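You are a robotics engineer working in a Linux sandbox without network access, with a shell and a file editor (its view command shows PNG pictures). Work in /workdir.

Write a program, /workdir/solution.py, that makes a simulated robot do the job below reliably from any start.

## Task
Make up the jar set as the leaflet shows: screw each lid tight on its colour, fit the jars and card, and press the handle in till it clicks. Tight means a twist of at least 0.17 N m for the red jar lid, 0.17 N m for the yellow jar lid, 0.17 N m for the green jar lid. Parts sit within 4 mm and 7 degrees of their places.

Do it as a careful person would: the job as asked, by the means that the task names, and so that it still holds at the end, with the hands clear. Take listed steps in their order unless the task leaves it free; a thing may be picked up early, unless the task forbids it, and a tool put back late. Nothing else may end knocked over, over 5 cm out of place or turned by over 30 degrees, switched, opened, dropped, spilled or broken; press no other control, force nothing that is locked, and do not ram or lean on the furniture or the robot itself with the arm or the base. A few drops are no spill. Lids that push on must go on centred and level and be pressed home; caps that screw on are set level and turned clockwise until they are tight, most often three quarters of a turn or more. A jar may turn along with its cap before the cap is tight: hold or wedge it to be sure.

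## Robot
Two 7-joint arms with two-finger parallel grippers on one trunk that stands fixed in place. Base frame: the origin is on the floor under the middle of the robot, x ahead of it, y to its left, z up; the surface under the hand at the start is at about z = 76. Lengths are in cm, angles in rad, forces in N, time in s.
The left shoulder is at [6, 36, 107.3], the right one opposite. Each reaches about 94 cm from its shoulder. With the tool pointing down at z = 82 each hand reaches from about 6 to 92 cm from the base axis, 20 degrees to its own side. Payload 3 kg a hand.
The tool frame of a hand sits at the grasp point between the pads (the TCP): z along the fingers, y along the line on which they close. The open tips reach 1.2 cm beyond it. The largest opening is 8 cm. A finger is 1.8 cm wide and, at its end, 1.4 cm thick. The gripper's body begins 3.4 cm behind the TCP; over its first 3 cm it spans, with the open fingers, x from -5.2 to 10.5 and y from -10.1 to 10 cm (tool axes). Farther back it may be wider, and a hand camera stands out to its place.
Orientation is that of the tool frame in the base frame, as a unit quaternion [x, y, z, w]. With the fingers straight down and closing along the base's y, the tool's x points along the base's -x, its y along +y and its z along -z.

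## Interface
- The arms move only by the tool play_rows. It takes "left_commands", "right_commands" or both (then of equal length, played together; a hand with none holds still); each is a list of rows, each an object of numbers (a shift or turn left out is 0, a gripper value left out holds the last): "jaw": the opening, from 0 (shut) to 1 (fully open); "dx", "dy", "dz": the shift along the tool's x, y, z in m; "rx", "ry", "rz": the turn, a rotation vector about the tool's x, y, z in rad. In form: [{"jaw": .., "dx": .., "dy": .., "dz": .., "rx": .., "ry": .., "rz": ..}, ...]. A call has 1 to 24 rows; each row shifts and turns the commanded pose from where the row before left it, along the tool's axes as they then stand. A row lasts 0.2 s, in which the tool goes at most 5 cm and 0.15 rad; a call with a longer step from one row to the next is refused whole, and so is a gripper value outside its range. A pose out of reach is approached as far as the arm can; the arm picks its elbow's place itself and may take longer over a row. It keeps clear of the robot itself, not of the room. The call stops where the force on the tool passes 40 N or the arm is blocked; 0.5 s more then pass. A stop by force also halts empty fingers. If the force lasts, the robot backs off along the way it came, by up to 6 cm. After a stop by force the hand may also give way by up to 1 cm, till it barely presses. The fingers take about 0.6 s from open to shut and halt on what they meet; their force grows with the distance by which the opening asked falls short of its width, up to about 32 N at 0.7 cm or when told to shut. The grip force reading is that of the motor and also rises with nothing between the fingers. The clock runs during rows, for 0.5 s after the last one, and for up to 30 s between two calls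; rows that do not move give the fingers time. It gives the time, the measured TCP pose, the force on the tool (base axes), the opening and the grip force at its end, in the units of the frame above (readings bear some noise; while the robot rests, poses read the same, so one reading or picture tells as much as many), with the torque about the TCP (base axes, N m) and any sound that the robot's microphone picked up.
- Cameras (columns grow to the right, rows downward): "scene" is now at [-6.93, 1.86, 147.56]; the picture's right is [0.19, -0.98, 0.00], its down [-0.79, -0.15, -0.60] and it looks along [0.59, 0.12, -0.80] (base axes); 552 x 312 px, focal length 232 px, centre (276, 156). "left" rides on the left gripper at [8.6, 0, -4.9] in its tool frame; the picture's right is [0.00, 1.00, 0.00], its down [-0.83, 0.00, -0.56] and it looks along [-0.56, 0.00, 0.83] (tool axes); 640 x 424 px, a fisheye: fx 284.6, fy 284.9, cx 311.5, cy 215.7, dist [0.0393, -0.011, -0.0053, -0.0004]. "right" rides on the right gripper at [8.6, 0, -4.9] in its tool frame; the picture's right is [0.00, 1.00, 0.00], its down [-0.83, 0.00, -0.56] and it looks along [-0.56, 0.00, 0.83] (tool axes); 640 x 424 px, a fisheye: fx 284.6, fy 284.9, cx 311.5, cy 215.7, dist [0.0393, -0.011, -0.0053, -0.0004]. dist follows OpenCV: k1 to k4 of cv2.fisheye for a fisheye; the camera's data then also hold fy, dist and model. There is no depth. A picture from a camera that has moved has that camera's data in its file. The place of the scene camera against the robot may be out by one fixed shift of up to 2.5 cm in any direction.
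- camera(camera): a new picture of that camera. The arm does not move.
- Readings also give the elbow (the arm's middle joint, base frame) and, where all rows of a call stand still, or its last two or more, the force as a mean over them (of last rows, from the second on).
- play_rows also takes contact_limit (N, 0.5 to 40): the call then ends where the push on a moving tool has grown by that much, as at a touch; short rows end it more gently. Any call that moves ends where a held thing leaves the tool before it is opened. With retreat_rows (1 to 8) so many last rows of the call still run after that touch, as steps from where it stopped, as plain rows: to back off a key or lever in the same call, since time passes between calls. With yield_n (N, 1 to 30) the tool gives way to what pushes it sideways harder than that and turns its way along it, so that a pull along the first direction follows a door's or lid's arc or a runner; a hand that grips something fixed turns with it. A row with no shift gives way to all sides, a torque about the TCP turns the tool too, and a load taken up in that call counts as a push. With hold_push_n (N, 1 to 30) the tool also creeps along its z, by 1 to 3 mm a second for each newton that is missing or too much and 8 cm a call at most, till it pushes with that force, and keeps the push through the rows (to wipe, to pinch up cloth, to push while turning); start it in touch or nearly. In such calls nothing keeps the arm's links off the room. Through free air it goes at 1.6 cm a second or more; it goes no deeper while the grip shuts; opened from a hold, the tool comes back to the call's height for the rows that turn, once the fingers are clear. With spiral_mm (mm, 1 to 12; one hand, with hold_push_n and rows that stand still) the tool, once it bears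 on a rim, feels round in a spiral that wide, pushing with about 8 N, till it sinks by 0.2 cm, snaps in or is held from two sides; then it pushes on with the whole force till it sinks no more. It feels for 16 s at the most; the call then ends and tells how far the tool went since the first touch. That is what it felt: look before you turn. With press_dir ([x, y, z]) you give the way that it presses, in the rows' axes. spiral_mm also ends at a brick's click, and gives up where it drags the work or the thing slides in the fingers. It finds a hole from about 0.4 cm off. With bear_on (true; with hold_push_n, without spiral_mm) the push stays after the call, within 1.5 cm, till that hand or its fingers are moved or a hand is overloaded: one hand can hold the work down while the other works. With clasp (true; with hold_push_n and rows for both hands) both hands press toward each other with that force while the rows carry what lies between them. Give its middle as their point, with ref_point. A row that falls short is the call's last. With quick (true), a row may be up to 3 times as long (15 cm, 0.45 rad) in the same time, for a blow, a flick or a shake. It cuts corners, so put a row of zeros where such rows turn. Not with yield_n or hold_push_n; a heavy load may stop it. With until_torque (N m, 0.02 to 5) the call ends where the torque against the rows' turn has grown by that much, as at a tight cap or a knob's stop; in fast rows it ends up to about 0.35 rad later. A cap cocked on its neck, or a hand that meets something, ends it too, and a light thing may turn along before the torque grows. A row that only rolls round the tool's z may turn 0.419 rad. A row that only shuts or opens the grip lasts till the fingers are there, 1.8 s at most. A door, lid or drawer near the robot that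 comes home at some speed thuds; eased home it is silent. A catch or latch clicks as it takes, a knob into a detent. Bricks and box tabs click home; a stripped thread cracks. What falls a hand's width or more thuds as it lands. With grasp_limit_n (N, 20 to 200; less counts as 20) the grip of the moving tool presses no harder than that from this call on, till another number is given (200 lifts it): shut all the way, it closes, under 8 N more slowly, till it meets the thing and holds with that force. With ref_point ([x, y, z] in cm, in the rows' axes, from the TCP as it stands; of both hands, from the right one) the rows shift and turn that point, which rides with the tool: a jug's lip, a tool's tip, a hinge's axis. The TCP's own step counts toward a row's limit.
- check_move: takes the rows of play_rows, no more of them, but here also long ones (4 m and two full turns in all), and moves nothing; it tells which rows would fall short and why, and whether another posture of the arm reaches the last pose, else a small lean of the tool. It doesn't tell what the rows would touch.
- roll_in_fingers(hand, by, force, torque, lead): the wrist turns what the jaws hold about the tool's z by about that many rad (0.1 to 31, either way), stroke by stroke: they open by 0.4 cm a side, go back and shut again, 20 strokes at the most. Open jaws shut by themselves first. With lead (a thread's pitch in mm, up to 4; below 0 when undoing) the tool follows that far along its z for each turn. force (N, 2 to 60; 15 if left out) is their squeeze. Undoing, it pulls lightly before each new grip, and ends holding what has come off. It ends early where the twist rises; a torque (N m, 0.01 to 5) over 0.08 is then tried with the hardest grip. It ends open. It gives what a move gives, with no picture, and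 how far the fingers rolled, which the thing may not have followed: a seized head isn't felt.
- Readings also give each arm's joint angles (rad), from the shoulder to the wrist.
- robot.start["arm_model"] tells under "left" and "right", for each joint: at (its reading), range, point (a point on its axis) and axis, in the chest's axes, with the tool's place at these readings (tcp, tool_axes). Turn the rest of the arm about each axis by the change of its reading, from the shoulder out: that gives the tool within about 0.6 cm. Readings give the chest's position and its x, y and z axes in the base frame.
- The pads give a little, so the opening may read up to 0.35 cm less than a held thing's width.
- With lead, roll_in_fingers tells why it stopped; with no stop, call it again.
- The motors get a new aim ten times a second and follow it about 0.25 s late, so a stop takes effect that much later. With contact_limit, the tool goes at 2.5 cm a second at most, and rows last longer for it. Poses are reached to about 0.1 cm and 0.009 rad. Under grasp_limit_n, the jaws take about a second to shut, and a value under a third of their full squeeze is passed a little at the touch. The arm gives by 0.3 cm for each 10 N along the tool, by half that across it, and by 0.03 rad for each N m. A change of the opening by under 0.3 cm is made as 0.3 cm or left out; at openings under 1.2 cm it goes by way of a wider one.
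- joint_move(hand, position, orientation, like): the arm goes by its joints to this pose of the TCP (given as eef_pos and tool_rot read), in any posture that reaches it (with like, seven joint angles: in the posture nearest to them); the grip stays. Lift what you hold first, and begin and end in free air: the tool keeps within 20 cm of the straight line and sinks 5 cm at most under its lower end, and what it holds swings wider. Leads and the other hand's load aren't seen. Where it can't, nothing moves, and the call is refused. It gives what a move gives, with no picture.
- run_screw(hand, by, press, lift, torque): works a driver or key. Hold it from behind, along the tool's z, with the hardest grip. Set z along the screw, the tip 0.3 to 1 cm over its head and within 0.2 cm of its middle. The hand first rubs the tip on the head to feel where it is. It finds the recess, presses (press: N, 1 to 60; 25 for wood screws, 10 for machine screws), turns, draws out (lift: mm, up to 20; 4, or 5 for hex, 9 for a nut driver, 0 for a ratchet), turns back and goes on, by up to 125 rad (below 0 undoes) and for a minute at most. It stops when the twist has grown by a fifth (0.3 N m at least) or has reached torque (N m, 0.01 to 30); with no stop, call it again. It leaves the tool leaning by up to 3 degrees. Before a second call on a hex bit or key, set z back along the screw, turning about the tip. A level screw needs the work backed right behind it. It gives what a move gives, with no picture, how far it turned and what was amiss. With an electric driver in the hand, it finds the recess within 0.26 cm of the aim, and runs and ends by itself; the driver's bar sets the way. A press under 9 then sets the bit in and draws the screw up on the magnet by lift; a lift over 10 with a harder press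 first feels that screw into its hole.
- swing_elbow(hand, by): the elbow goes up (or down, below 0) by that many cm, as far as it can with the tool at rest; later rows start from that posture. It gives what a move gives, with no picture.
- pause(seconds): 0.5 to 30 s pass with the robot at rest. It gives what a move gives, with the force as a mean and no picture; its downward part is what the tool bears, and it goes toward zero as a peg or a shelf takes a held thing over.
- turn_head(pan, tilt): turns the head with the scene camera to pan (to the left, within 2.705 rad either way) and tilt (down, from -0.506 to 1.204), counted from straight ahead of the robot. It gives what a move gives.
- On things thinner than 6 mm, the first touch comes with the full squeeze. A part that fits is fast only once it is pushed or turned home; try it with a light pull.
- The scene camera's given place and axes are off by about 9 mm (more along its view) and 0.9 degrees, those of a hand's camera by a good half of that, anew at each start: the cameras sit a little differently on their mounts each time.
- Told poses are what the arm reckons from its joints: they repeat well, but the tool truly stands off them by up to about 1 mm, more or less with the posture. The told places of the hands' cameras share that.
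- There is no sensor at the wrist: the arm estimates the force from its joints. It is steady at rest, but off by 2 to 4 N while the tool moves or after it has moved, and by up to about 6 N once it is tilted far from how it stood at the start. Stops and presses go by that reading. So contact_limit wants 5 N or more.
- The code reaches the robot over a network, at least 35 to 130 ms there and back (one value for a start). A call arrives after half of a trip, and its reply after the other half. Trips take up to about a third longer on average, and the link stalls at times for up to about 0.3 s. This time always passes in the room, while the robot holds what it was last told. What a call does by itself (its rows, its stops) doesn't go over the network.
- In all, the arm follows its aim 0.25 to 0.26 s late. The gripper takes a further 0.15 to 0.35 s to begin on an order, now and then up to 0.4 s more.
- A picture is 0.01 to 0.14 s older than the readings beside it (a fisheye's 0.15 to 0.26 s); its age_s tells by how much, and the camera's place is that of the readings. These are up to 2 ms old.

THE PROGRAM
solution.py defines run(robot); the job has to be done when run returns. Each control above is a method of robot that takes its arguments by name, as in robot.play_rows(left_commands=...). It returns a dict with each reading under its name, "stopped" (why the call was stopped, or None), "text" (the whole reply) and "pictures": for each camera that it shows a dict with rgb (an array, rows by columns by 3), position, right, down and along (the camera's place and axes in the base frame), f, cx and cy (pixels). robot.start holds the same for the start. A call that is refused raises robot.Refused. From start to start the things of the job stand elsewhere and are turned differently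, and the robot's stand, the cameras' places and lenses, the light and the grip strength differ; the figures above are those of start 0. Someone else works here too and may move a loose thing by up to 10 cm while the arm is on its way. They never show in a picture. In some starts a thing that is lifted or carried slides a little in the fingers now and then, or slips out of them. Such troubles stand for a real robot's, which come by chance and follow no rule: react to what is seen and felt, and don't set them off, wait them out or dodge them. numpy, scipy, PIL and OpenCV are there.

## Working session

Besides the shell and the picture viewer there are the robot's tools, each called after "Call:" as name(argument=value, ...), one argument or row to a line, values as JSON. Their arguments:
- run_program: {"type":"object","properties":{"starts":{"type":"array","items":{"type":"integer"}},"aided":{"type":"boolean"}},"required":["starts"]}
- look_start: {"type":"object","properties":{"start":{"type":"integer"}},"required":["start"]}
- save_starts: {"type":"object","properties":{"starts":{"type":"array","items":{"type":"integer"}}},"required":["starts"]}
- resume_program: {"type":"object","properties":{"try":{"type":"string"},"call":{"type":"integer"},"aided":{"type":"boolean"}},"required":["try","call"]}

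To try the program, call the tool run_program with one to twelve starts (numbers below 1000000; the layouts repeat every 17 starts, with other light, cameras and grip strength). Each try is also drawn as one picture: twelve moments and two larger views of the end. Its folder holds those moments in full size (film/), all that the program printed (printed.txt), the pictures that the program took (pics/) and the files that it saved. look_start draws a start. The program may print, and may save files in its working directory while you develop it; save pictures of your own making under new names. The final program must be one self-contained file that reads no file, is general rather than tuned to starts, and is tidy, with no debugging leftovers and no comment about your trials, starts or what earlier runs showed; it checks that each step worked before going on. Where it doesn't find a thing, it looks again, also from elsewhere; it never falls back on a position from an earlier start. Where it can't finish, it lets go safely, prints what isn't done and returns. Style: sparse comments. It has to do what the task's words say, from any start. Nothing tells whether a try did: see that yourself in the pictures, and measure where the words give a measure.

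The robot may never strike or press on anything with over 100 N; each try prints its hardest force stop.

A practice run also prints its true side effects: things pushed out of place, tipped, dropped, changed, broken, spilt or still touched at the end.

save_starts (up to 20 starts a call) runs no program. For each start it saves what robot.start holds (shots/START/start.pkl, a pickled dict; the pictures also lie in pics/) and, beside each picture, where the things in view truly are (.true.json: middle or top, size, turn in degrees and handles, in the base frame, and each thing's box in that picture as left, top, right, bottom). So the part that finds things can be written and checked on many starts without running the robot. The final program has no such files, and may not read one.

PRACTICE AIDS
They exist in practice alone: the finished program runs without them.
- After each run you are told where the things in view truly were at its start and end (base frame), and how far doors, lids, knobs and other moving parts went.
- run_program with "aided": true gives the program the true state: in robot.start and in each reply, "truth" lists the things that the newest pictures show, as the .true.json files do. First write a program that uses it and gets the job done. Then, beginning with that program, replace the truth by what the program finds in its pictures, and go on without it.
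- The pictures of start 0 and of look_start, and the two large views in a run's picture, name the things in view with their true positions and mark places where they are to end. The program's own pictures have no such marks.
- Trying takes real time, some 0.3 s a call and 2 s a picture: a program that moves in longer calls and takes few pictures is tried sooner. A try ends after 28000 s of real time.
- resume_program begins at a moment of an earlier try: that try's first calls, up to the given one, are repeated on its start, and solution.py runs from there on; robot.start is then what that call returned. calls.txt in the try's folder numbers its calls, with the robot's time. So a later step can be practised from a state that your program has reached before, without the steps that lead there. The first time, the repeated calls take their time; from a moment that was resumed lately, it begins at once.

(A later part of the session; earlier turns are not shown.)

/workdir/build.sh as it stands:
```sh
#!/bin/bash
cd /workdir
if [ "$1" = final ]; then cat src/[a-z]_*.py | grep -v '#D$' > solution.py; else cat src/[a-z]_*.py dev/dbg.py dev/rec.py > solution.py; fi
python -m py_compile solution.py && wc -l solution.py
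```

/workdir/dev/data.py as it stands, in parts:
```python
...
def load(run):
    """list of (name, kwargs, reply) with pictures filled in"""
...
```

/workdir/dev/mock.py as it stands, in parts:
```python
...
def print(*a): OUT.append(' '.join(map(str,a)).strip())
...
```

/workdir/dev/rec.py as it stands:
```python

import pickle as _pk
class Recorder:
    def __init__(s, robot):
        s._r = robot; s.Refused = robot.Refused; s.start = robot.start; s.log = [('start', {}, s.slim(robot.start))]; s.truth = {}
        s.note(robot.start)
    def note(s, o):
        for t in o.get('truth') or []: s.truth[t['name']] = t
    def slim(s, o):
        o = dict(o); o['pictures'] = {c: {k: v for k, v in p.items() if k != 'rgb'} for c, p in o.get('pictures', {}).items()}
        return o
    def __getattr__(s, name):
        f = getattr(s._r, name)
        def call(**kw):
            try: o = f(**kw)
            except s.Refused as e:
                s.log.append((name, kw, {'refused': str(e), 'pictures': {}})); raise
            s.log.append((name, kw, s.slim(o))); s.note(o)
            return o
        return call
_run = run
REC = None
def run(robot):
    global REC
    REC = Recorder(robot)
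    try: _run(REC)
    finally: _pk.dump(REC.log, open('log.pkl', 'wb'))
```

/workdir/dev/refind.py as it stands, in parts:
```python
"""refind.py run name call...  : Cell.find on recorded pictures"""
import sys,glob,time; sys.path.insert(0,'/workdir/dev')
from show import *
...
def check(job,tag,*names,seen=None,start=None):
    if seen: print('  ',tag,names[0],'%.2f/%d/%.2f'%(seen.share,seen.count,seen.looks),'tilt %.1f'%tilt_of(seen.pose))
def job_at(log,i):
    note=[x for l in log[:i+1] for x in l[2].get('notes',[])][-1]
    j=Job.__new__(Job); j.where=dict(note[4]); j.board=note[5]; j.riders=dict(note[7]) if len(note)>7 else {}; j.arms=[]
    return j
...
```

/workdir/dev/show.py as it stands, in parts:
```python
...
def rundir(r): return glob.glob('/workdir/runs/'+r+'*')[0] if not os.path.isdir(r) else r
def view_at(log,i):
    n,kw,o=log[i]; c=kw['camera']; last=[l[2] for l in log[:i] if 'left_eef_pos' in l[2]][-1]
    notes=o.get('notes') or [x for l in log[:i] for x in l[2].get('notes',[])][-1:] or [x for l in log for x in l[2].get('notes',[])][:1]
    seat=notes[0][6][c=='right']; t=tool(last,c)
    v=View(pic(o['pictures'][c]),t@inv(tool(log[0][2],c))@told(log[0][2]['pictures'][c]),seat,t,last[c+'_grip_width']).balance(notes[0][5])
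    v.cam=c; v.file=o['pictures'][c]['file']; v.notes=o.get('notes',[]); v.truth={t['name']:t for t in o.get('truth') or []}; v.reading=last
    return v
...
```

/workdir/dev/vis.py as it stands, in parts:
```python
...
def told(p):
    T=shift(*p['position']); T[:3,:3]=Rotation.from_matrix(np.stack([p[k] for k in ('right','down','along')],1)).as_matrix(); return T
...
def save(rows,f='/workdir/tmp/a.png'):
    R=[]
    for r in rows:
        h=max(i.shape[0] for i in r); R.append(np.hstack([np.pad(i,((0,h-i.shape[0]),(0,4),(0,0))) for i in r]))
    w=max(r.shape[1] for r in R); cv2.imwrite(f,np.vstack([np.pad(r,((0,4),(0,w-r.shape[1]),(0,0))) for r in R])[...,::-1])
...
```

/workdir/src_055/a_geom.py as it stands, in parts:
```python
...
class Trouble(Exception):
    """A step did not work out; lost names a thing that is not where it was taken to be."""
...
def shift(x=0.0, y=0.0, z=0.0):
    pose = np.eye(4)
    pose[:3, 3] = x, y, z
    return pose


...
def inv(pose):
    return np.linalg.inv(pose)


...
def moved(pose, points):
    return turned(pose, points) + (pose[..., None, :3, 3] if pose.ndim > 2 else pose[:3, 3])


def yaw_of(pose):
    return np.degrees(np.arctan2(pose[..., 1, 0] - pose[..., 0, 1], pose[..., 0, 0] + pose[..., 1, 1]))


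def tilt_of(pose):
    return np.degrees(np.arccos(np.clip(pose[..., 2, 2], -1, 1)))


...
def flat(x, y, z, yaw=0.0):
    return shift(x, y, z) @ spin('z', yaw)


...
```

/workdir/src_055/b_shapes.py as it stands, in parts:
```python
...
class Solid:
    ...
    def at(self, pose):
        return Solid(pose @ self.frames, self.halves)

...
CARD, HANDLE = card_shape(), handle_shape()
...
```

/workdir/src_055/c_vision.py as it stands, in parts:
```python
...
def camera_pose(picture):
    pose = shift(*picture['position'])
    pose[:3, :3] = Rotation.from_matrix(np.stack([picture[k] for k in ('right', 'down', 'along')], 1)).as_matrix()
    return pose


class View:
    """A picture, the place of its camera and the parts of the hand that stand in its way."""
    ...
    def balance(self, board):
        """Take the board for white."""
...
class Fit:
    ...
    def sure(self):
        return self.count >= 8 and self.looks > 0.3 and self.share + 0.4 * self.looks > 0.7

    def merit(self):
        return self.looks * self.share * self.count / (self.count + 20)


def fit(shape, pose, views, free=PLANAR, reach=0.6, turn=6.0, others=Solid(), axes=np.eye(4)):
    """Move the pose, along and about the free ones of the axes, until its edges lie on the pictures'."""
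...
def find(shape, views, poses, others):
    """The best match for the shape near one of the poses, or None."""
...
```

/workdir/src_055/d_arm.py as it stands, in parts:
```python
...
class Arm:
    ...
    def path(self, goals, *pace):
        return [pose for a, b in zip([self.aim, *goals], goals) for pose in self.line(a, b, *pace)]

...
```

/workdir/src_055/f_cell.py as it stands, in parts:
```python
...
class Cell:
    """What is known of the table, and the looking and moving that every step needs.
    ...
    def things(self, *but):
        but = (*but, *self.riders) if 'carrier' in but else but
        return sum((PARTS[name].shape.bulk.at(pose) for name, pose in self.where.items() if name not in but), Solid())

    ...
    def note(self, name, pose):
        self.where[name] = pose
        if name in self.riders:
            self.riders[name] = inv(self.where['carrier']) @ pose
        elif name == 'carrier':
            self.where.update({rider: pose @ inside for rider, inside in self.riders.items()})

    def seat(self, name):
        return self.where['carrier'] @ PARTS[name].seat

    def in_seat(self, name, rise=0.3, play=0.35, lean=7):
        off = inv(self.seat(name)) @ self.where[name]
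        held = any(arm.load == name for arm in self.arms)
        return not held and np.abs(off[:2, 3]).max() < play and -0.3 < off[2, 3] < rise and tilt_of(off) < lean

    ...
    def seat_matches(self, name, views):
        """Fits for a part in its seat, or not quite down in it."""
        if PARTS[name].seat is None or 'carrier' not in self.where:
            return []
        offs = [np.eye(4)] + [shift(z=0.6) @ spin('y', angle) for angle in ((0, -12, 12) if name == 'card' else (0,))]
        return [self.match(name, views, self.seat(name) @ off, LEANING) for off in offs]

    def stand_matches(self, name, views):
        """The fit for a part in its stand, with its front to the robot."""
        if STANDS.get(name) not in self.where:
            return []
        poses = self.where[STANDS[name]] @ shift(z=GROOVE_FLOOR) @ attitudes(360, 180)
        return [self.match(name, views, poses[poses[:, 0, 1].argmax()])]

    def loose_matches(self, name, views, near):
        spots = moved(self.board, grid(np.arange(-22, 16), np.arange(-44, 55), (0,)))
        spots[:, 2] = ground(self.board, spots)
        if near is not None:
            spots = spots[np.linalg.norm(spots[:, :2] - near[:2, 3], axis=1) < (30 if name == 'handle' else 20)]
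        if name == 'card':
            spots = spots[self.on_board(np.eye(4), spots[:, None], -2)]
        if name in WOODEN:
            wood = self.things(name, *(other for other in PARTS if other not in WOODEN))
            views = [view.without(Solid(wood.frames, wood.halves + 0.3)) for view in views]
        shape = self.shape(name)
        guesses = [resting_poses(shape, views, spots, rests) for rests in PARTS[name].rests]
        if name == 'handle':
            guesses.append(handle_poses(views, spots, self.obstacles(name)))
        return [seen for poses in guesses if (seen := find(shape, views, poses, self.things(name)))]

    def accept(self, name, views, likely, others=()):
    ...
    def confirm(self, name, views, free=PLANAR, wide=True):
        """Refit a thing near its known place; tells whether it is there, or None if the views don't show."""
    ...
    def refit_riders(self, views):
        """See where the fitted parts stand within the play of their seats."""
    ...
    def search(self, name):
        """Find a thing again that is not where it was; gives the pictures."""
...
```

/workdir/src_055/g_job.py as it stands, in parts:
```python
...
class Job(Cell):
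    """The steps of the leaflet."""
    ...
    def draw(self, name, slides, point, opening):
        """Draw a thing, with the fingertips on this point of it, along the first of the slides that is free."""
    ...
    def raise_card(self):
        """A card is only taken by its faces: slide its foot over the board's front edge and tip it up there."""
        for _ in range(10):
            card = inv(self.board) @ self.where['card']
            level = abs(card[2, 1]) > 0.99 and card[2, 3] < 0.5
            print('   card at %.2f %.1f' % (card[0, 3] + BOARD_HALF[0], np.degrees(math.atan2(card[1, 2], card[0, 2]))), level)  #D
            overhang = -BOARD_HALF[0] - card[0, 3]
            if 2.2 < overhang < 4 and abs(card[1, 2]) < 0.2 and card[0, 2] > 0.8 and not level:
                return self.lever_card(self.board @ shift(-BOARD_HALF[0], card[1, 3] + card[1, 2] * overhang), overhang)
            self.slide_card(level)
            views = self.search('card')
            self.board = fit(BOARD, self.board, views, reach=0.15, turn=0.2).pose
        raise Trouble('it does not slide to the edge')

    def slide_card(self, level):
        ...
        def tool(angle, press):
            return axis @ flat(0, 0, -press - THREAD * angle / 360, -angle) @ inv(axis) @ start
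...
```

```bash
cd /workdir && cat > dev/replay.py <<'EOF'
"""views of an unaided run, with the seats of a logged run on the same start"""
import sys,json; sys.path.insert(0,'/workdir/dev')
from refind import *
from PIL import Image
def plain_views(run,logged,calls):
    d=rundir(run); log=load(rundir(logged)); note=[x for l in log for x in l[2].get('notes',[])][-1]
    cams=[int(l.split()[0]) for l in open(d+'/calls.txt') if l.split()[-1]=='camera']
    m=dict(zip(cams,[p for p in sorted(glob.glob(d+'/pics/*.png')) if not os.path.basename(p).startswith('000')])); out=[]
    for i,w in calls:
        c=m[i][:-4].split('_')[-1]; p=json.load(open(m[i][:-3]+'json')); p['rgb']=np.array(Image.open(m[i]).convert('RGB'))
        mount=inv(tool(log[0][2],c))@told(log[0][2]['pictures'][c]); P=camera_pose(p)
        v=View(p,P,note[6][c=='right'],P@inv(mount),w).balance(note[5]); v.file=m[i]; v.cam=c; out.append(v)
    return out,job_at(log,len(log)-1)
EOF
cat > tmp/r1.py <<'EOF'
import sys; sys.path.insert(0,'/workdir/dev')
from replay import *
views,j=plain_views('055_start5009','056_start5009',[(427,.8),(430,.8),(433,.8),(436,.8),(447,0),(450,0),(453,0)])
for k in('card','handle'): j.riders.pop(k,None)
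j.where['handle']=j.where['holder']@shift(z=.5)
j.note('carrier',flat(63.3,16.5,78.4,62)@shift(0,.91,-1.5)); print(j.confirm('carrier',views[:1]),j.where['carrier'][:3,3],yaw_of(j.where['carrier']))
j.refit_riders(views[:1])
j.where['card']=j.seat('card')
def rep(s): o=inv(j.seat('card'))@s.pose; print('   cand',o[:3,3],'tilt %.1f'%tilt_of(o),'%.2f/%d/%.2f'%(s.share,s.count,s.looks),'merit %.2f'%s.merit(),s.sure())
_a=Cell.accept
def accept(j,name,views,likely,others=()):
    if name=='card': [rep(s) for s in (*likely,*others)]
    r=_a(j,name,views,likely,others); print(name,r,j.where[name][:3,3],tilt_of(j.where[name])); return r
Cell.accept=accept
Job.find.__globals__['check']=lambda *a,**k:None
for k in range(3):
    fits=j.seat_matches('card',views[:1]); j.accept('card',views[:1],fits[:1],fits[1:]); print('in seat',j.in_seat('card'))
P=j.where['card']
for k in range(2):
    j.where['card']=j.seat('card'); j.find('card',views[1:4],j.seat('card')); print('in seat',j.in_seat('card'))
save([[draw(v,[(CARD,P if i==0 else j.where['card'])],crop=True,size=380) for i,v in enumerate(views[:4])],[draw(v,[(CARD,j.seat('card'))],crop=True,size=380) for i,v in enumerate(views[:4])]])
for v in views: print(v.tool[:3,3])
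EOF
python tmp/r1.py
```

```text
   confirm carrier 0.72/68/0.70 tilt 0.0
True [62.39 16.92 76.9 ] 61.83468112664398
   refit red jar 0.00/0/0.00 tilt 0.0
   refit yellow jar 0.00/0/0.00 tilt 0.0
   refit green jar 0.00/0/0.00 tilt 0.0
   refit red lid 0.83/20/0.00 tilt 0.0
   refit yellow lid 0.92/22/0.00 tilt 0.0
   refit green lid 0.88/14/0.00 tilt 0.0
   cand [ 0.15 -0.32 -0.04] tilt 2.3 0.52/11/0.19 merit 0.04 False
   cand [ 0.   -0.07  0.61] tilt 0.1 0.72/18/0.13 merit 0.04 False
   cand [ 0.48 -0.24  0.6 ] tilt 9.6 0.68/15/0.10 merit 0.03 False
   cand [-0.48  0.13  0.44] tilt 3.8 0.56/10/0.28 merit 0.05 False
card False [66.3  14.83 77.7 ] 8.537736462515939e-07
in seat True
   cand [ 0.02 -0.03  0.06] tilt 3.5 0.64/16/0.29 merit 0.08 False
   cand [ 0.01 -0.07  0.61] tilt 0.2 0.80/20/0.12 merit 0.05 False
   cand [-0.03 -0.02  0.59] tilt 12.0 0.50/12/0.23 merit 0.04 False
   cand [-0.48  0.14  0.44] tilt 3.8 0.56/10/0.27 merit 0.05 False
card False [66.3  14.83 77.7 ] 8.537736462515939e-07
in seat True
   cand [ 0.13 -0.33 -0.04] tilt 2.1 0.52/11/0.19 merit 0.03 False
   cand [ 0.01 -0.07  0.61] tilt 0.2 0.80/20/0.12 merit 0.05 False
   cand [-0.03 -0.02  0.59] tilt 12.0 0.50/12/0.24 merit 0.04 False
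   cand [-0.48  0.15  0.44] tilt 3.7 0.56/10/0.27 merit 0.05 False
card False [66.3  14.83 77.7 ] 8.537736462515939e-07
in seat True
block False [ 70.03 -10.09  76.9 ] 0.0002958963173821084
   cand [-20.25 -14.85  -0.3 ] tilt 0.0 0.37/25/0.15 merit 0.03 False
   cand [ 0.11 -0.08 -0.23] tilt 2.8 0.64/47/0.47 merit 0.21 True
   cand [ 0.19 -0.09 -0.19] tilt 3.4 0.63/47/0.46 merit 0.20 True
   cand [ 0.34 -0.17 -0.16] tilt 4.6 0.64/47/0.49 merit 0.22 True
   cand [ 0.03 -0.06 -0.24] tilt 2.7 0.66/48/0.46 merit 0.22 True
   cand [12.44 -1.03 -0.93] tilt 89.7 0.50/70/0.52 merit 0.20 True
card True [66.61 15.05 77.54] 4.555842933825007
in seat True
block False [ 70.03 -10.09  76.9 ] 0.0002958963173821084
   cand [-20.9  -15.17  -0.3 ] tilt 0.0 0.33/20/0.14 merit 0.02 False
   cand [ 0.13 -0.09 -0.23] tilt 2.5 0.64/47/0.47 merit 0.21 True
   cand [ 0.16 -0.06 -0.21] tilt 3.4 0.60/45/0.45 merit 0.19 True
   cand [ 0.3  -0.13 -0.18] tilt 4.4 0.60/44/0.49 merit 0.20 True
   cand [-0.01 -0.08 -0.23] tilt 2.6 0.64/47/0.48 merit 0.21 True
card True [66.36 14.79 77.47] 2.6019171223569186
in seat True
[59.26 16.74 93.98]
[63.34 11.99 99.04]
[64.61 18.63 99.06]
[70.25 15.28 99.  ]
[66.29 -1.19 99.  ]
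[70.22  4.38 99.  ]
[71.96 -0.1  99.03]
```

View /workdir/tmp/a.png

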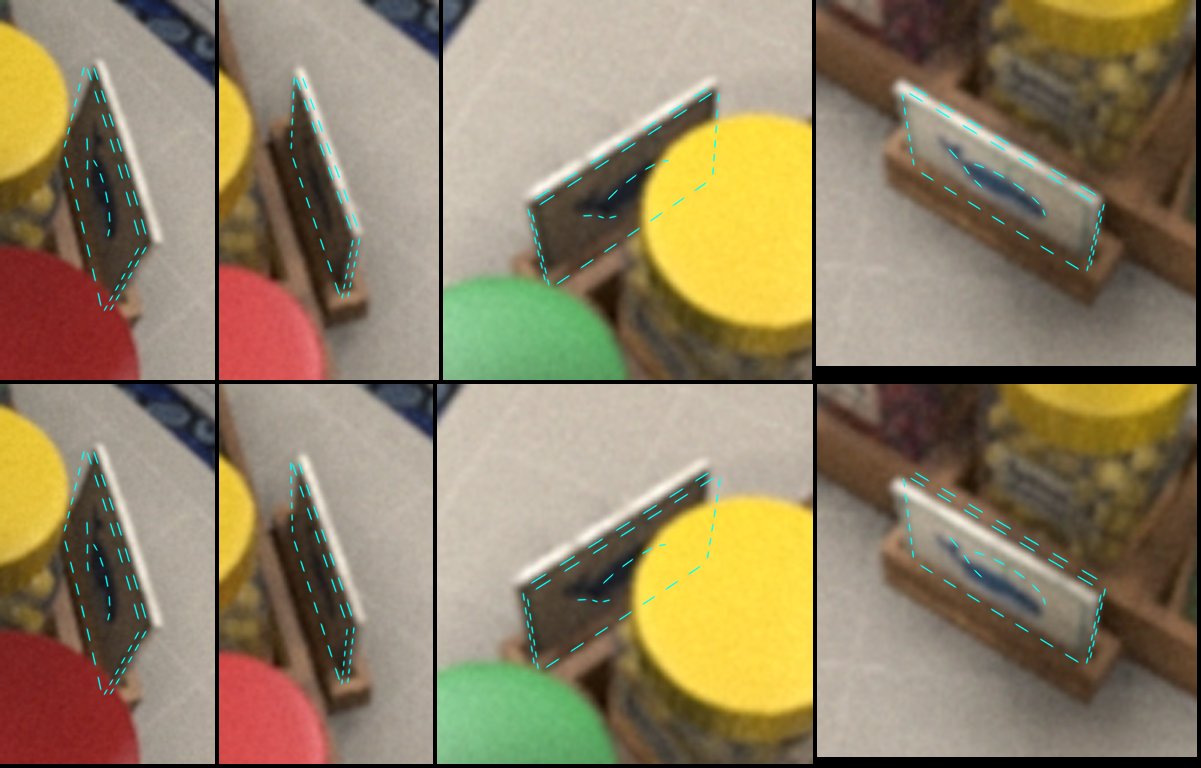

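```bash
cd /workdir && grep -c "refound card" runs/*/debug.txt | grep -v ":0"; du -sh runs; cat dev/vis.py | head -60
```

```text
runs/025_start113/debug.txt:1
runs/025_start114/debug.txt:3
runs/026_start0/debug.txt:14
runs/026_start12/debug.txt:7
runs/027_start115/debug.txt:17
runs/028_start115/debug.txt:12
runs/029_start115/debug.txt:4
runs/030_start115/debug.txt:2
runs/033_start212/debug.txt:1
runs/035_start115/debug.txt:1
runs/038_start303/debug.txt:2
runs/046_start419/debug.txt:1
runs/048_start115/debug.txt:8
runs/052_start3006/debug.txt:3
4.9G	runs
import sys, time; sys.path.insert(0,'/workdir/dev')
from data import *
for f in ('a_geom','b_shapes','c_vision'): exec(compile(open(f'/workdir/src/{f}.py').read(), f, 'exec'))
def tool(o,h):
    T=shift(*o[h+'_eef_pos']); T[:3,:3]=Rotation.from_quat(o[h+'_tool_rot']).as_matrix(); return T
def told(p):
    T=shift(*p['position']); T[:3,:3]=Rotation.from_matrix(np.stack([p[k] for k in ('right','down','along')],1)).as_matrix(); return T
def views_of(log, mounts=None):
    last=log[0][2]; out=[]
    for n,kw,o in log:
        if 'left_eef_pos' in o: last=o
        for c,p in o['pictures'].items():
            hd=() if c=='scene' else (tool(last,c),last[c+'_grip_width'])
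            tl=told(p) if c=='scene' else tool(last,c)@inv(tool(log[0][2],c))@told(log[0][2]['pictures'][c])
            v=View(pic(p),tl,np.eye(4) if not mounts or c not in mounts else mounts[c],*hd); v.truth={t['name']:t for t in o.get('truth') or []}; v.cam=c; v.first=n=='start'; v.file=p['file']; out.append(v)
    return out
def vec(T): return np.r_[T[:3,3],np.degrees(rotvec(T))]
def draw(v,items,scale=3,crop=None,others=Solid(),pad=25,size=None):
    im=cv2.imread(v.file)[...,::-1]
    E=[(Edges(s,p,v,0.2,others),s,p) for s,p in items]
    if crop:
        uv=v.project(np.vstack([moved(p,s.edges).reshape(-1,3) for s,p in items])); lo=np.clip(uv.min(0)-pad,0,[630,414]).astype(int); hi=np.clip(uv.max(0)+pad,lo+10,[640,424]).astype(int)
    else: lo=np.array([0,0]); hi=np.array(im.shape[1::-1])
    if size: scale=size/max(hi-lo)
    im=cv2.resize(im[lo[1]:hi[1],lo[0]:hi[0]],None,fx=scale,fy=scale,interpolation=cv2.INTER_CUBIC)
    for e,s,p in E:
        for a,b in moved(p,s.edges[e.index]):
            q=((v.project(np.array([a*.75+b*.25,a*.25+b*.75]))-lo+.5)*scale-.5)*16
            cv2.line(im,tuple(q[0].astype(int)),tuple(q[1].astype(int)),(0,255,255),1,cv2.LINE_AA,4)
    return im[::-1,::-1] if v.cam!='scene' else im
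def save(rows,f='/workdir/tmp/a.png'):
    R=[]
    for r in rows:
        h=max(i.shape[0] for i in r); R.append(np.hstack([np.pad(i,((0,h-i.shape[0]),(0,4),(0,0))) for i in r]))
    w=max(r.shape[1] for r in R); cv2.imwrite(f,np.vstack([np.pad(r,((0,4),(0,w-r.shape[1]),(0,0))) for r in R])[...,::-1])
np.set_printoptions(precision=2,suppress=True,linewidth=170)
NAMES={'carrier':'wooden jar carrier','card':'whale card','handle':'carrying handle','block':'slotted block','holder':'handle holder',**{c+' jar':c+' sweet jar' for c in COLOURS},**{c+' lid':c+' jar lid' for c in COLOURS}}
def error(name,pose,T):
    t=T[NAMES[name]]; mid={'carrier':(0,-0.91,1.5),'card':(0,0,2.3),'handle':(0,0,6.4),'block':(0,0,.85),'holder':(0,0,1.05)}.get(name,(0,0,3.65) if 'jar' in name else (0,0,.8))
    d=moved(pose,np.array(mid,float))-t['centre']; per=90 if 'jar' in name else 360 if name=='carrier' else 180
    return np.r_[d,0 if 'lid' in name else wrap(yaw_of(pose)-t['yaw'],per),tilt_of(pose)-t['tilt']]
```

```bash
cd /workdir && cat > dev/cardfind.py <<'EOF'
"""cardfind.py part nparts: the sure candidates in recorded searches for the card"""
import sys; sys.path.insert(0,'/workdir/dev')
from replay import *
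G=Job.find.__globals__; G['check']=lambda *a,**k:None
def cases():
    for calls in ([(430,.8),(433,.8),(436,.8)],[(447,0),(450,0),(453,0)]):
        views,j=plain_views('055_start5009','056_start5009',calls)
        for k in('card','handle'): j.riders.pop(k,None)
        j.where['handle']=j.where['holder']@shift(z=.5); j.note('carrier',flat(62.39,16.92,76.9,61.83))
        yield '5009/%d'%calls[0][0],views,j,j.seat('card'),np.array([66.4,14.8,80]),4
    for r in ('025_start113','025_start114','026_start0','026_start12','027_start115','028_start115','029_start115','033_start212','035_start115','038_start303','046_start419','048_start115','052_start3006'):
        log=load(rundir(r)); at=[i for i,l in enumerate(log) if any(n[0]=='refound' and n[1]=='card' for n in l[2].get('notes',[]))]
        for i in at[::1 if len(at)<5 else 2 if len(at)<10 else 3]:
            calls=[k for k in range(i+1) if log[k][0]=='camera'][-3:]
            try: views=[view_at(log,k) for k in calls]
            except Exception as e: print(r,i,e); continue
            j=job_at(log,i); T={}
            for v in views: T.update(v.truth)
            if 'whale card' not in T: continue
            t=T['whale card']; yield '%s/%d'%(r,i),views,j,shift(*t['centre']),np.array(t['centre']),t['tilt']
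TR=[]
_s=G['settle']
def settle_(shape,pose,views,others):
    r=_s(shape,pose,views,others); TR.append(r); return r
G['settle']=settle_
if __name__=='__main__':
    for k,(tag,views,j,near,centre,tilt) in enumerate(cases()):
        if k%int(sys.argv[2])!=int(sys.argv[1]): continue
        t0=time.time(); TR.clear(); j.where['card']=near
        fits=j.stand_matches('card',views)+j.seat_matches('card',views); j.loose_matches('card',views,near); fits+=TR
        right=lambda s:np.linalg.norm(moved(s.pose,CARD.middle)-centre)<1.2
        far=lambda s:np.linalg.norm(moved(s.pose,CARD.middle)-centre)>4
        f=lambda s:'%.2f/%d/%.2f m %.2f%s'%(s.share,s.count,s.looks,s.merit(),'' if s.sure() else ' unsure') if s else '-'
        key=lambda s:(s.sure(),s.merit())
        print('%-18s tilt %3.0f z %.1f true %-28s false %-28s %.0fs'%(tag,tilt,centre[2],f(max(filter(right,fits),key=key,default=None)),f(max(filter(far,fits),key=key,default=None)),time.time()-t0),flush=True)
EOF
(timeout 560 python dev/cardfind.py 0 2 > /tmp/r0.txt 2>&1 &  timeout 560 python dev/cardfind.py 1 2 > /tmp/r1.txt 2>&1; wait); sort /tmp/r0.txt /tmp/r1.txt | tee tmp/cardfind0.txt
```

```text
025_start113/553   tilt 119 z 78.1 true -                            false 0.62/36/0.07 m 0.03 unsure   3s
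025_start114/525   tilt  12 z 80.6 true 0.87/65/0.69 m 0.45          false 0.40/34/0.19 m 0.05 unsure   3s
025_start114/559   tilt  12 z 80.6 true 0.87/80/0.84 m 0.58          false 0.40/19/0.13 m 0.03 unsure   2s
025_start114/593   tilt  12 z 80.6 true 0.89/86/0.75 m 0.54          false 0.41/7/0.00 m 0.00 unsure    2s
026_start0/169     tilt  90 z 77.0 true -                            false 0.58/25/0.29 m 0.09 unsure   5s
026_start0/236     tilt  90 z 77.0 true -                            false 0.54/25/0.15 m 0.04 unsure   5s
026_start0/488     tilt  90 z 77.0 true -                            false 0.53/36/0.25 m 0.09 unsure   5s
026_start0/58      tilt  90 z 77.0 true -                            false 0.53/48/0.17 m 0.07 unsure   5s
026_start0/656     tilt  90 z 77.0 true -                            false 0.51/27/0.19 m 0.06 unsure   5s
026_start12/459    tilt  90 z 77.0 true -                            false 0.48/33/0.20 m 0.06 unsure   5s
026_start12/54     tilt  90 z 77.0 true -                            false 0.41/42/0.15 m 0.04 unsure   5s
026_start12/642    tilt  90 z 77.0 true -                            false 0.55/48/0.20 m 0.08 unsure   5s
026_start12/809    tilt  90 z 77.0 true -                            false 0.37/20/0.27 m 0.05 unsure   5s
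027_start115/108   tilt  90 z 77.0 true -                            false 0.41/24/0.14 m 0.03 unsure   5s
027_start115/179   tilt  90 z 77.0 true -                            false 0.46/32/0.12 m 0.03 unsure   5s
027_start115/250   tilt  90 z 77.0 true -                            false 0.52/41/0.10 m 0.03 unsure   5s
027_start115/298   tilt  90 z 77.0 true -                            false 0.57/42/0.09 m 0.03 unsure   5s
027_start115/346   tilt  90 z 77.0 true -                            false 0.53/39/0.10 m 0.03 unsure   5s
027_start115/59    tilt  90 z 77.0 true -                            false 0.40/33/0.21 m 0.05 unsure   5s
028_start115/118   tilt  90 z 77.0 true -                            false 0.54/34/0.36 m 0.12 unsure   4s
028_start115/198   tilt  90 z 77.0 true -                            false 0.57/47/0.04 m 0.02 unsure   5s
028_start115/263   tilt  90 z 77.0 true -                            false 0.54/37/0.04 m 0.02 unsure   6s
028_start115/59    tilt  90 z 77.0 true -                            false 0.42/28/0.22 m 0.05 unsure   5s
029_start115/111   tilt  90 z 77.0 true -                            false 0.62/40/0.03 m 0.01 unsure   5s
029_start115/128   tilt  71 z 76.9 true -                            false 0.43/31/0.12 m 0.03 unsure   4s
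029_start115/59    tilt  90 z 77.0 true -                            false 0.41/29/0.22 m 0.05 unsure   5s
029_start115/77    tilt  72 z 76.9 true -                            false 0.44/27/0.10 m 0.02 unsure   4s
033_start212/516   tilt  42 z 83.2 true -                            false 0.40/33/0.08 m 0.02 unsure   3s
035_start115/99    tilt  13 z 80.6 true 0.81/81/0.65 m 0.42          false 0.48/48/0.22 m 0.07 unsure   3s
038_start303/432   tilt  90 z 77.0 true -                            false 0.46/32/0.20 m 0.06 unsure   4s
038_start303/451   tilt  70 z 76.9 true -                            false 0.48/30/0.05 m 0.01 unsure   3s
046_start419/435   tilt   0 z 80.0 true 0.68/50/0.69 m 0.34          false 0.33/19/0.12 m 0.02 unsure   3s
048_start115/142   tilt  90 z 77.0 true -                            false 0.42/34/0.19 m 0.05 unsure   5s
048_start115/177   tilt  90 z 77.0 true -                            false 0.41/28/0.27 m 0.06 unsure   6s
048_start115/58    tilt  66 z 77.9 true -                            false 0.45/30/0.10 m 0.03 unsure   3s
048_start115/93    tilt  90 z 77.0 true -                            false 0.50/37/0.10 m 0.03 unsure   5s
052_start3006/460  tilt  90 z 77.0 true -                            false 0.34/21/0.19 m 0.03 unsure   5s
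052_start3006/478  tilt  90 z 77.0 true -                            false 0.50/22/0.11 m 0.03 unsure   4s
052_start3006/495  tilt  71 z 76.9 true -                            false 0.57/17/0.05 m 0.01 unsure   3s
5009/430           tilt   4 z 80.0 true 0.66/49/0.48 m 0.23          false 0.36/24/0.15 m 0.03 unsure   4s
5009/447           tilt   4 z 80.0 true 0.61/44/0.86 m 0.36          false 0.32/31/0.17 m 0.03 unsure   3s
```

```bash
cd /workdir && sed -i "s/^G\['settle'\]=settle_/find.__globals__['settle']=settle_/" dev/cardfind.py dev/resurvey.py && (timeout 560 python dev/cardfind.py 0 2 > /tmp/r0.txt 2>&1 &  timeout 560 python dev/cardfind.py 1 2 > /tmp/r1.txt 2>&1; wait); sort /tmp/r0.txt /tmp/r1.txt | tee tmp/cardfind0.txt
```

```text
025_start113/553   tilt 119 z 78.1 true 0.86/125/0.96 m 0.72         false 0.37/52/0.68 m 0.18 unsure   3s
025_start114/525   tilt  12 z 80.6 true 0.87/65/0.69 m 0.45          false 0.48/40/0.64 m 0.20          3s
025_start114/559   tilt  12 z 80.6 true 0.87/80/0.84 m 0.58          false 0.59/36/0.76 m 0.29          2s
025_start114/593   tilt  12 z 80.6 true 0.89/86/0.75 m 0.54          false 0.45/41/0.75 m 0.22          2s
026_start0/169     tilt  90 z 77.0 true 0.76/111/0.97 m 0.62         false 0.52/32/0.62 m 0.20          5s
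026_start0/236     tilt  90 z 77.0 true 0.72/107/0.97 m 0.59         false 0.63/29/0.51 m 0.19          5s
026_start0/488     tilt  90 z 77.0 true 0.66/97/0.97 m 0.53          false 0.44/36/0.53 m 0.15 unsure   5s
026_start0/58      tilt  90 z 77.0 true 0.72/107/0.97 m 0.59         false 0.43/45/0.52 m 0.15 unsure   5s
026_start0/656     tilt  90 z 77.0 true 0.66/97/0.97 m 0.53          false 0.53/42/0.62 m 0.22          5s
026_start12/459    tilt  90 z 77.0 true 0.72/106/0.97 m 0.58         false 0.72/42/0.59 m 0.29          5s
026_start12/54     tilt  90 z 77.0 true 0.77/108/0.97 m 0.63         false 0.49/38/0.64 m 0.21          5s
026_start12/642    tilt  90 z 77.0 true 0.73/112/0.97 m 0.60         false 0.48/32/0.75 m 0.22          5s
026_start12/809    tilt  90 z 77.0 true 0.73/112/0.97 m 0.60         false 0.37/20/0.27 m 0.05 unsure   5s
027_start115/108   tilt  90 z 77.0 true 0.73/113/0.97 m 0.60         false 0.41/24/0.14 m 0.03 unsure   5s
027_start115/179   tilt  90 z 77.0 true 0.72/111/0.97 m 0.59         false 0.46/32/0.12 m 0.03 unsure   5s
027_start115/250   tilt  90 z 77.0 true 0.64/99/0.97 m 0.52          false 0.52/41/0.10 m 0.03 unsure   6s
027_start115/298   tilt  90 z 77.0 true 0.72/111/0.97 m 0.59         false 0.57/42/0.09 m 0.03 unsure   6s
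027_start115/346   tilt  90 z 77.0 true 0.75/116/0.97 m 0.62         false 0.53/39/0.10 m 0.03 unsure   5s
027_start115/59    tilt  90 z 77.0 true 0.67/103/0.97 m 0.54         false 0.51/22/0.67 m 0.18          5s
028_start115/118   tilt  90 z 77.0 true 0.68/101/0.97 m 0.55         false 0.57/28/0.39 m 0.13          4s
028_start115/198   tilt  90 z 77.0 true 0.75/111/0.97 m 0.61         false 0.50/30/0.47 m 0.14 unsure   5s
028_start115/263   tilt  90 z 77.0 true 0.71/104/0.97 m 0.57         false 0.54/37/0.04 m 0.02 unsure   5s
028_start115/59    tilt  90 z 77.0 true 0.66/101/0.97 m 0.53         false 0.46/42/0.64 m 0.20          5s
029_start115/111   tilt  90 z 77.0 true 0.61/89/0.97 m 0.48          false 0.58/36/0.65 m 0.24          5s
029_start115/128   tilt  71 z 76.9 true 0.95/139/0.97 m 0.80         false 0.45/58/0.49 m 0.16 unsure   4s
029_start115/59    tilt  90 z 77.0 true 0.66/97/0.97 m 0.53          false 0.64/43/0.38 m 0.17          6s
029_start115/77    tilt  72 z 76.9 true 0.95/139/0.97 m 0.80         false 0.45/64/0.51 m 0.18 unsure   4s
033_start212/516   tilt  42 z 83.2 true -                            false 0.50/73/0.49 m 0.19 unsure   3s
035_start115/99    tilt  13 z 80.6 true 0.81/81/0.65 m 0.42          false 0.50/50/0.73 m 0.26          3s
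038_start303/432   tilt  90 z 77.0 true 0.91/129/0.91 m 0.72         false 0.51/75/0.50 m 0.20          3s
038_start303/451   tilt  70 z 76.9 true 0.96/141/0.97 m 0.81         false 0.48/30/0.05 m 0.01 unsure   3s
046_start419/435   tilt   0 z 80.0 true 0.68/50/0.69 m 0.34          false 0.59/68/0.49 m 0.22          3s
048_start115/142   tilt  90 z 77.0 true 0.62/88/0.94 m 0.48          false 0.42/34/0.19 m 0.05 unsure   5s
048_start115/177   tilt  90 z 77.0 true 0.79/117/0.97 m 0.65         false 0.41/28/0.27 m 0.06 unsure   5s
048_start115/58    tilt  66 z 77.9 true 0.95/147/0.97 m 0.81         false 0.45/30/0.10 m 0.03 unsure   3s
048_start115/93    tilt  90 z 77.0 true 0.70/108/0.97 m 0.57         false 0.44/51/0.42 m 0.14 unsure   6s
052_start3006/460  tilt  90 z 77.0 true 0.82/115/0.97 m 0.67         false 0.34/21/0.19 m 0.03 unsure   4s
052_start3006/478  tilt  90 z 77.0 true 0.76/112/0.97 m 0.62         false 0.50/22/0.11 m 0.03 unsure   5s
052_start3006/495  tilt  71 z 76.9 true 0.88/135/0.97 m 0.74         false 0.57/17/0.05 m 0.01 unsure   3s
5009/430           tilt   4 z 80.0 true 0.66/49/0.48 m 0.23          false 0.47/71/0.49 m 0.18 unsure   4s
5009/447           tilt   4 z 80.0 true 0.61/44/0.86 m 0.36          false 0.54/66/0.53 m 0.22          3s
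```

```bash
cd /workdir && python - <<'EOF'
p='src/f_cell.py'; s=open(p).read()
old="""        return [seen for poses in guesses if (seen := find(shape, views, poses, self.things(name)))]
"""
new="""        fits = [find(shape, views, poses, self.things(name)) for poses in guesses]
        # The blue pattern of the cloth makes a poor match for the card.
        return [seen for seen in fits if seen and (name != 'card' or seen.merit() > 0.35)]
"""
assert old in s; s=s.replace(old,new); open(p,'w').write(s)
p='src/g_job.py'; s=open(p).read()
old="""            views = self.search('card')
            self.board = fit("""
new="""            views = self.search('card')
            if tilt_of(self.where['card']) < 35:
                raise Trouble('it stands upright after all')
            self.board = fit("""
assert old in s; s=s.replace(old,new); open(p,'w').write(s)
EOF
grep -n "card" runs/033_start212/debug.txt | sed -n 6,40p | cut -c1-170; python dev/show.py 033_start212 3 0.7 505 510 513 516 2>&1 | tail -3
```

```text
24:[28]    found card was (0.08 -0.13 -0.00 0.4 0.0)
268:[411]    way card right 1.2 grip 12 twist 29 -7
269:[417]    confirm card was (-0.02 -0.13 -0.00 0.4 0.0) fit (-0.03 -0.10 -0.00 0.2 0.0) sh 0.75 n 51 lk 0.73
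294:[491] card: it does not go into its slot
295:[496]    way card right 1.2 grip 12 twist 29 -7
296:[502]    confirm card was (-3.10 0.24 -3.50 -3.6 -42.0) fit (-3.22 0.23 -3.50 -3.2 -42.0) sh 0.46 n 32 lk 0.00
297:[502] card: the card is not where it was seen
298:[516]    confirm card was (-4.31 -0.32 -3.28 -2.5 -33.5) fit (-4.58 -0.29 -3.28 -2.6 -33.5) sh 0.39 n 32 lk 0.08
299:[516]    confirm card was (-11.87 22.01 -3.20 -20.2 -42.0) fit (-11.87 22.01 -3.20 -20.2 -42.0) sh 0.00 n 0 lk 0.00
300:[516]    confirm card was (-11.87 22.01 -2.60 -20.2 -42.0) fit (-11.87 22.01 -2.60 -20.2 -42.0) sh 0.00 n 0 lk 0.07
301:[516]    confirm card was (-11.73 22.47 -2.65 -20.2 -30.0) fit (-11.73 22.47 -2.65 -20.2 -30.0) sh 0.07 n 1 lk 0.11
302:[516]    confirm card was (-12.00 21.55 -2.65 -20.2 -30.0) fit (-12.00 21.55 -2.65 -20.2 -30.0) sh 0.00 n 0 lk 0.07
303:[516]    refound card was (1.97 -2.18 -3.30 -58.1 48.0)
304:[516]    card at 27.30 35.9 False
305:[516] card: there is no room to slide it
306:[516]    card at 27.30 35.9 False
307:[516] card: there is no room to slide it
308:[516]    card at 27.30 35.9 False
309:[516] card: there is no room to slide it
310:[516]    card at 27.30 35.9 False
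311:[516] card: there is no room to slide it
312:[516]    card at 27.30 35.9 False
313:[516] card: there is no room to slide it
314:[516]    card at 27.30 35.9 False
315:[516] card: there is no room to slide it
316:[516]    card at 27.30 35.9 False
317:[516] card: there is no room to slide it
318:[516]    card at 27.30 35.9 False
319:[516] card: there is no room to slide it
320:[516]    card at 27.30 35.9 False
321:[516] card: there is no room to slide it
322:[516]    card at 27.30 35.9 False
323:[516] card: there is no room to slide it
324:[516] Not done: the card and what follows it.
```

View /workdir/tmp/a.png

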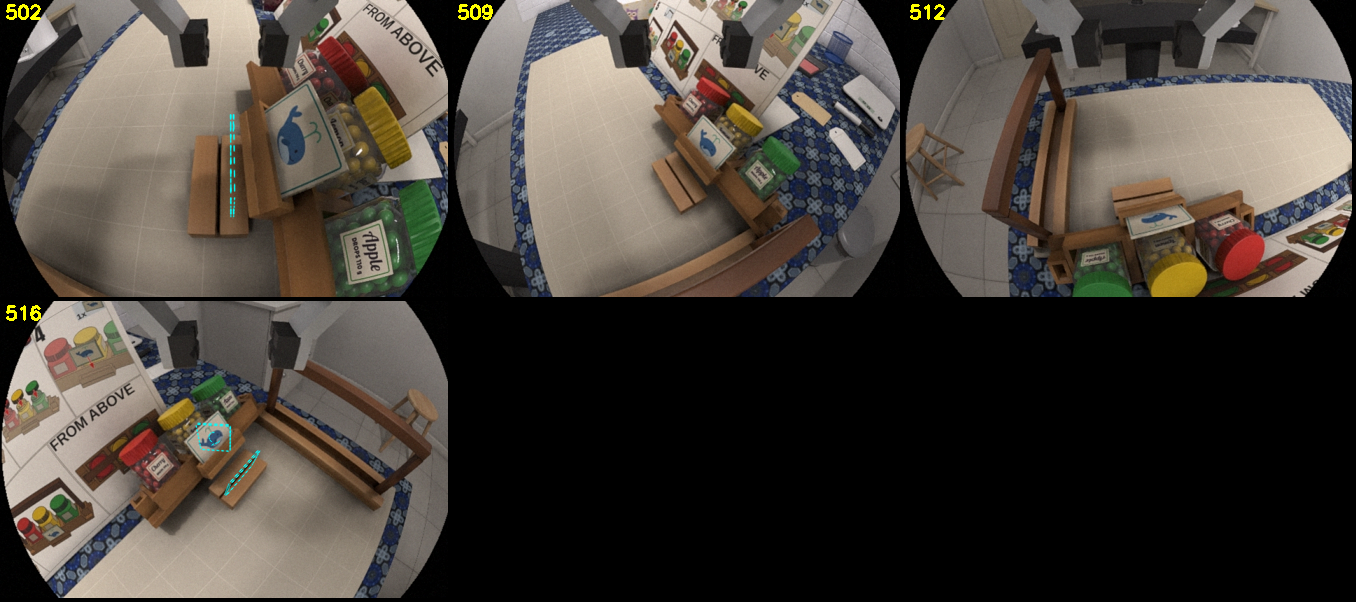

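```bash
cd /workdir && sed -n 270,294p runs/033_start212/debug.txt | cut -c1-150; echo; grep -h "sag\|short" runs/05[0-2]*/debug.txt | grep -A1 sag | grep -v "^--" | awk '{printf "%s %s  ", $2,$3} NR%16==0{print ""}'; echo; grep -l "does not go into" runs/0[3-5]*/debug.txt
```

```text
[423]    confirm carrier was (0.08 -0.07 -0.00 -0.1 0.0) fit (0.11 -0.09 -0.00 -0.2 0.0) sh 0.74 n 126 lk 0.77
[423]    refit red jar was (0.05 -0.16 0.05 -0.3 0.0) fit (0.03 -0.09 0.05 -0.0 0.0) sh 0.93 n 14 lk 0.00
[423]    refit yellow jar was (0.03 -0.16 0.05 -0.0 0.0) fit (0.00 -0.08 0.05 0.4 0.0) sh 1.00 n 12 lk 0.00
[423]    refit green jar was (0.04 -0.04 0.05 0.8 0.0) fit (-0.01 -0.05 0.05 0.5 0.0) sh 1.00 n 12 lk 0.00
[423]    refit red lid was (0.12 -0.20 0.05 0.0 0.0) fit (0.14 0.01 0.05 0.0 0.0) sh 0.92 n 22 lk 0.00
[423]    refit yellow lid was (0.13 -0.02 0.05 0.0 0.0) fit (0.10 -0.07 0.05 0.0 0.0) sh 1.00 n 24 lk 0.00
[423]    refit green lid was (0.07 0.01 0.08 0.0 0.0) fit (0.08 -0.08 0.05 0.0 0.0) sh 0.88 n 21 lk 0.00
[426]    confirm carrier was (0.11 -0.09 -0.00 -0.2 0.0) fit (0.11 -0.01 -0.00 0.1 0.0) sh 0.52 n 50 lk 0.52
[426]    confirm carrier was (0.11 -0.09 -0.00 -0.2 0.0) fit (0.11 -0.07 -0.00 -0.2 0.0) sh 0.73 n 178 lk 0.68
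[429]    short 1.31 (0, 0) 
[433]    short 1.03 (0.27, 0) 
[437]    short 1.74 (-0.27, 0) 
[441]    short 1.69 (0, 0.15) 
[445]    short 1.05 (0, -0.15) 
[449]    confirm block was (-0.01 -0.14 -0.15 0.2 -4.0) fit (-0.00 0.04 -0.15 0.4 -4.0) sh 0.84 n 16 lk 0.65
[452]    short 2.85 (0, 0) 
[456]    short 2.88 (0, 0.15) 
[460]    short 2.90 (0, -0.15) 
[464]    short 2.89 (0.2, 0) 
[468]    short 2.77 (-0.2, 0) 
[472]    short 2.79 (0.18, 0.18) 
[476]    short 2.67 (-0.18, -0.18) 
[480]    short 2.78 (0.18, -0.18) 
[484]    short 2.68 (-0.18, 0.18) 
[491] card: it does not go into its slot

sag 0.08  short 0.47  sag 0.05  short 0.49  sag 0.08  short 0.46  sag 0.13  short 0.42  sag 0.10  short 0.43  sag 0.07  short 0.46  sag 0.11  short 0.47  sag 0.07  short 0.48  
sag 0.05  short 0.51  sag 0.07  short 0.51  sag 0.09  short 0.47  sag 0.13  short 0.51  sag 0.20  short 0.46  sag 0.31  short 0.42  sag 0.11  short 0.87  sag 0.09  short 0.46  
sag 0.14  short 0.46  sag 0.37  short 0.90  sag 0.09  short 0.51  sag 0.09  short 0.46  sag 0.11  short 0.49  sag 0.09  short 0.49  sag 0.78  short 0.44  sag 0.09  short 0.49  
sag 0.08  short 0.91  
runs/031_start119/debug.txt
runs/033_start212/debug.txt
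runs/038_start212/debug.txt
```

```bash
cd /workdir && ./build.sh && cat dev/brief.py | head -40
```

```text
1957 solution.py
import sys,glob,re
for r in sys.argv[1:]:
  for d in sorted(glob.glob('/workdir/runs/'+r+'*')):
    print('==',d.split('/')[-1]); out=[]; sc=[]
    def flush():
        global sc
        if sc:
            tot=0;prev=0;L=[]
            for a,F,T in sc:
                tot+= a-prev if a>prev else a; prev=a; L.append((tot,F,T))
            out.append('tight@%d F%d max-early %.2f ['%(tot,L[-1][1],max([0]+[T for t,F,T in L if t<400]))+' '.join('%.2f'%T for t,F,T in L[-7:])+']'); sc=[]
    for l in open(d+'/debug.txt'):
        i,s=re.match(r'\[(\d+)\] (.*)',l).groups(); w=s.split()
        if w[0]=='screw': sc.append((float(w[1]),float(w[5]),float(w[7]))); continue
        if w[0]=='way':
            flush(); 
            if out: print('  ',' '.join(out))
            out=['[%s]'%i,' '.join(w[1:-3]).replace('left','L').replace('right','R').replace('grip ','g')]
        elif w[0]=='short': out.append(w[1])
        elif w[0] in('slid','pressed','drag','unwind','flip'): flush(); out.append('<'+' '.join(w)[:40]+'>')
        elif w[0]=='refound': flush(); out.append('<refound '+' '.join(w[1:]).replace('was ','')+'>')
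        elif not s.startswith(' '): flush(); out.append('!![%s] %s!!'%(i,s))
    flush(); print('  ',' '.join(out))
```

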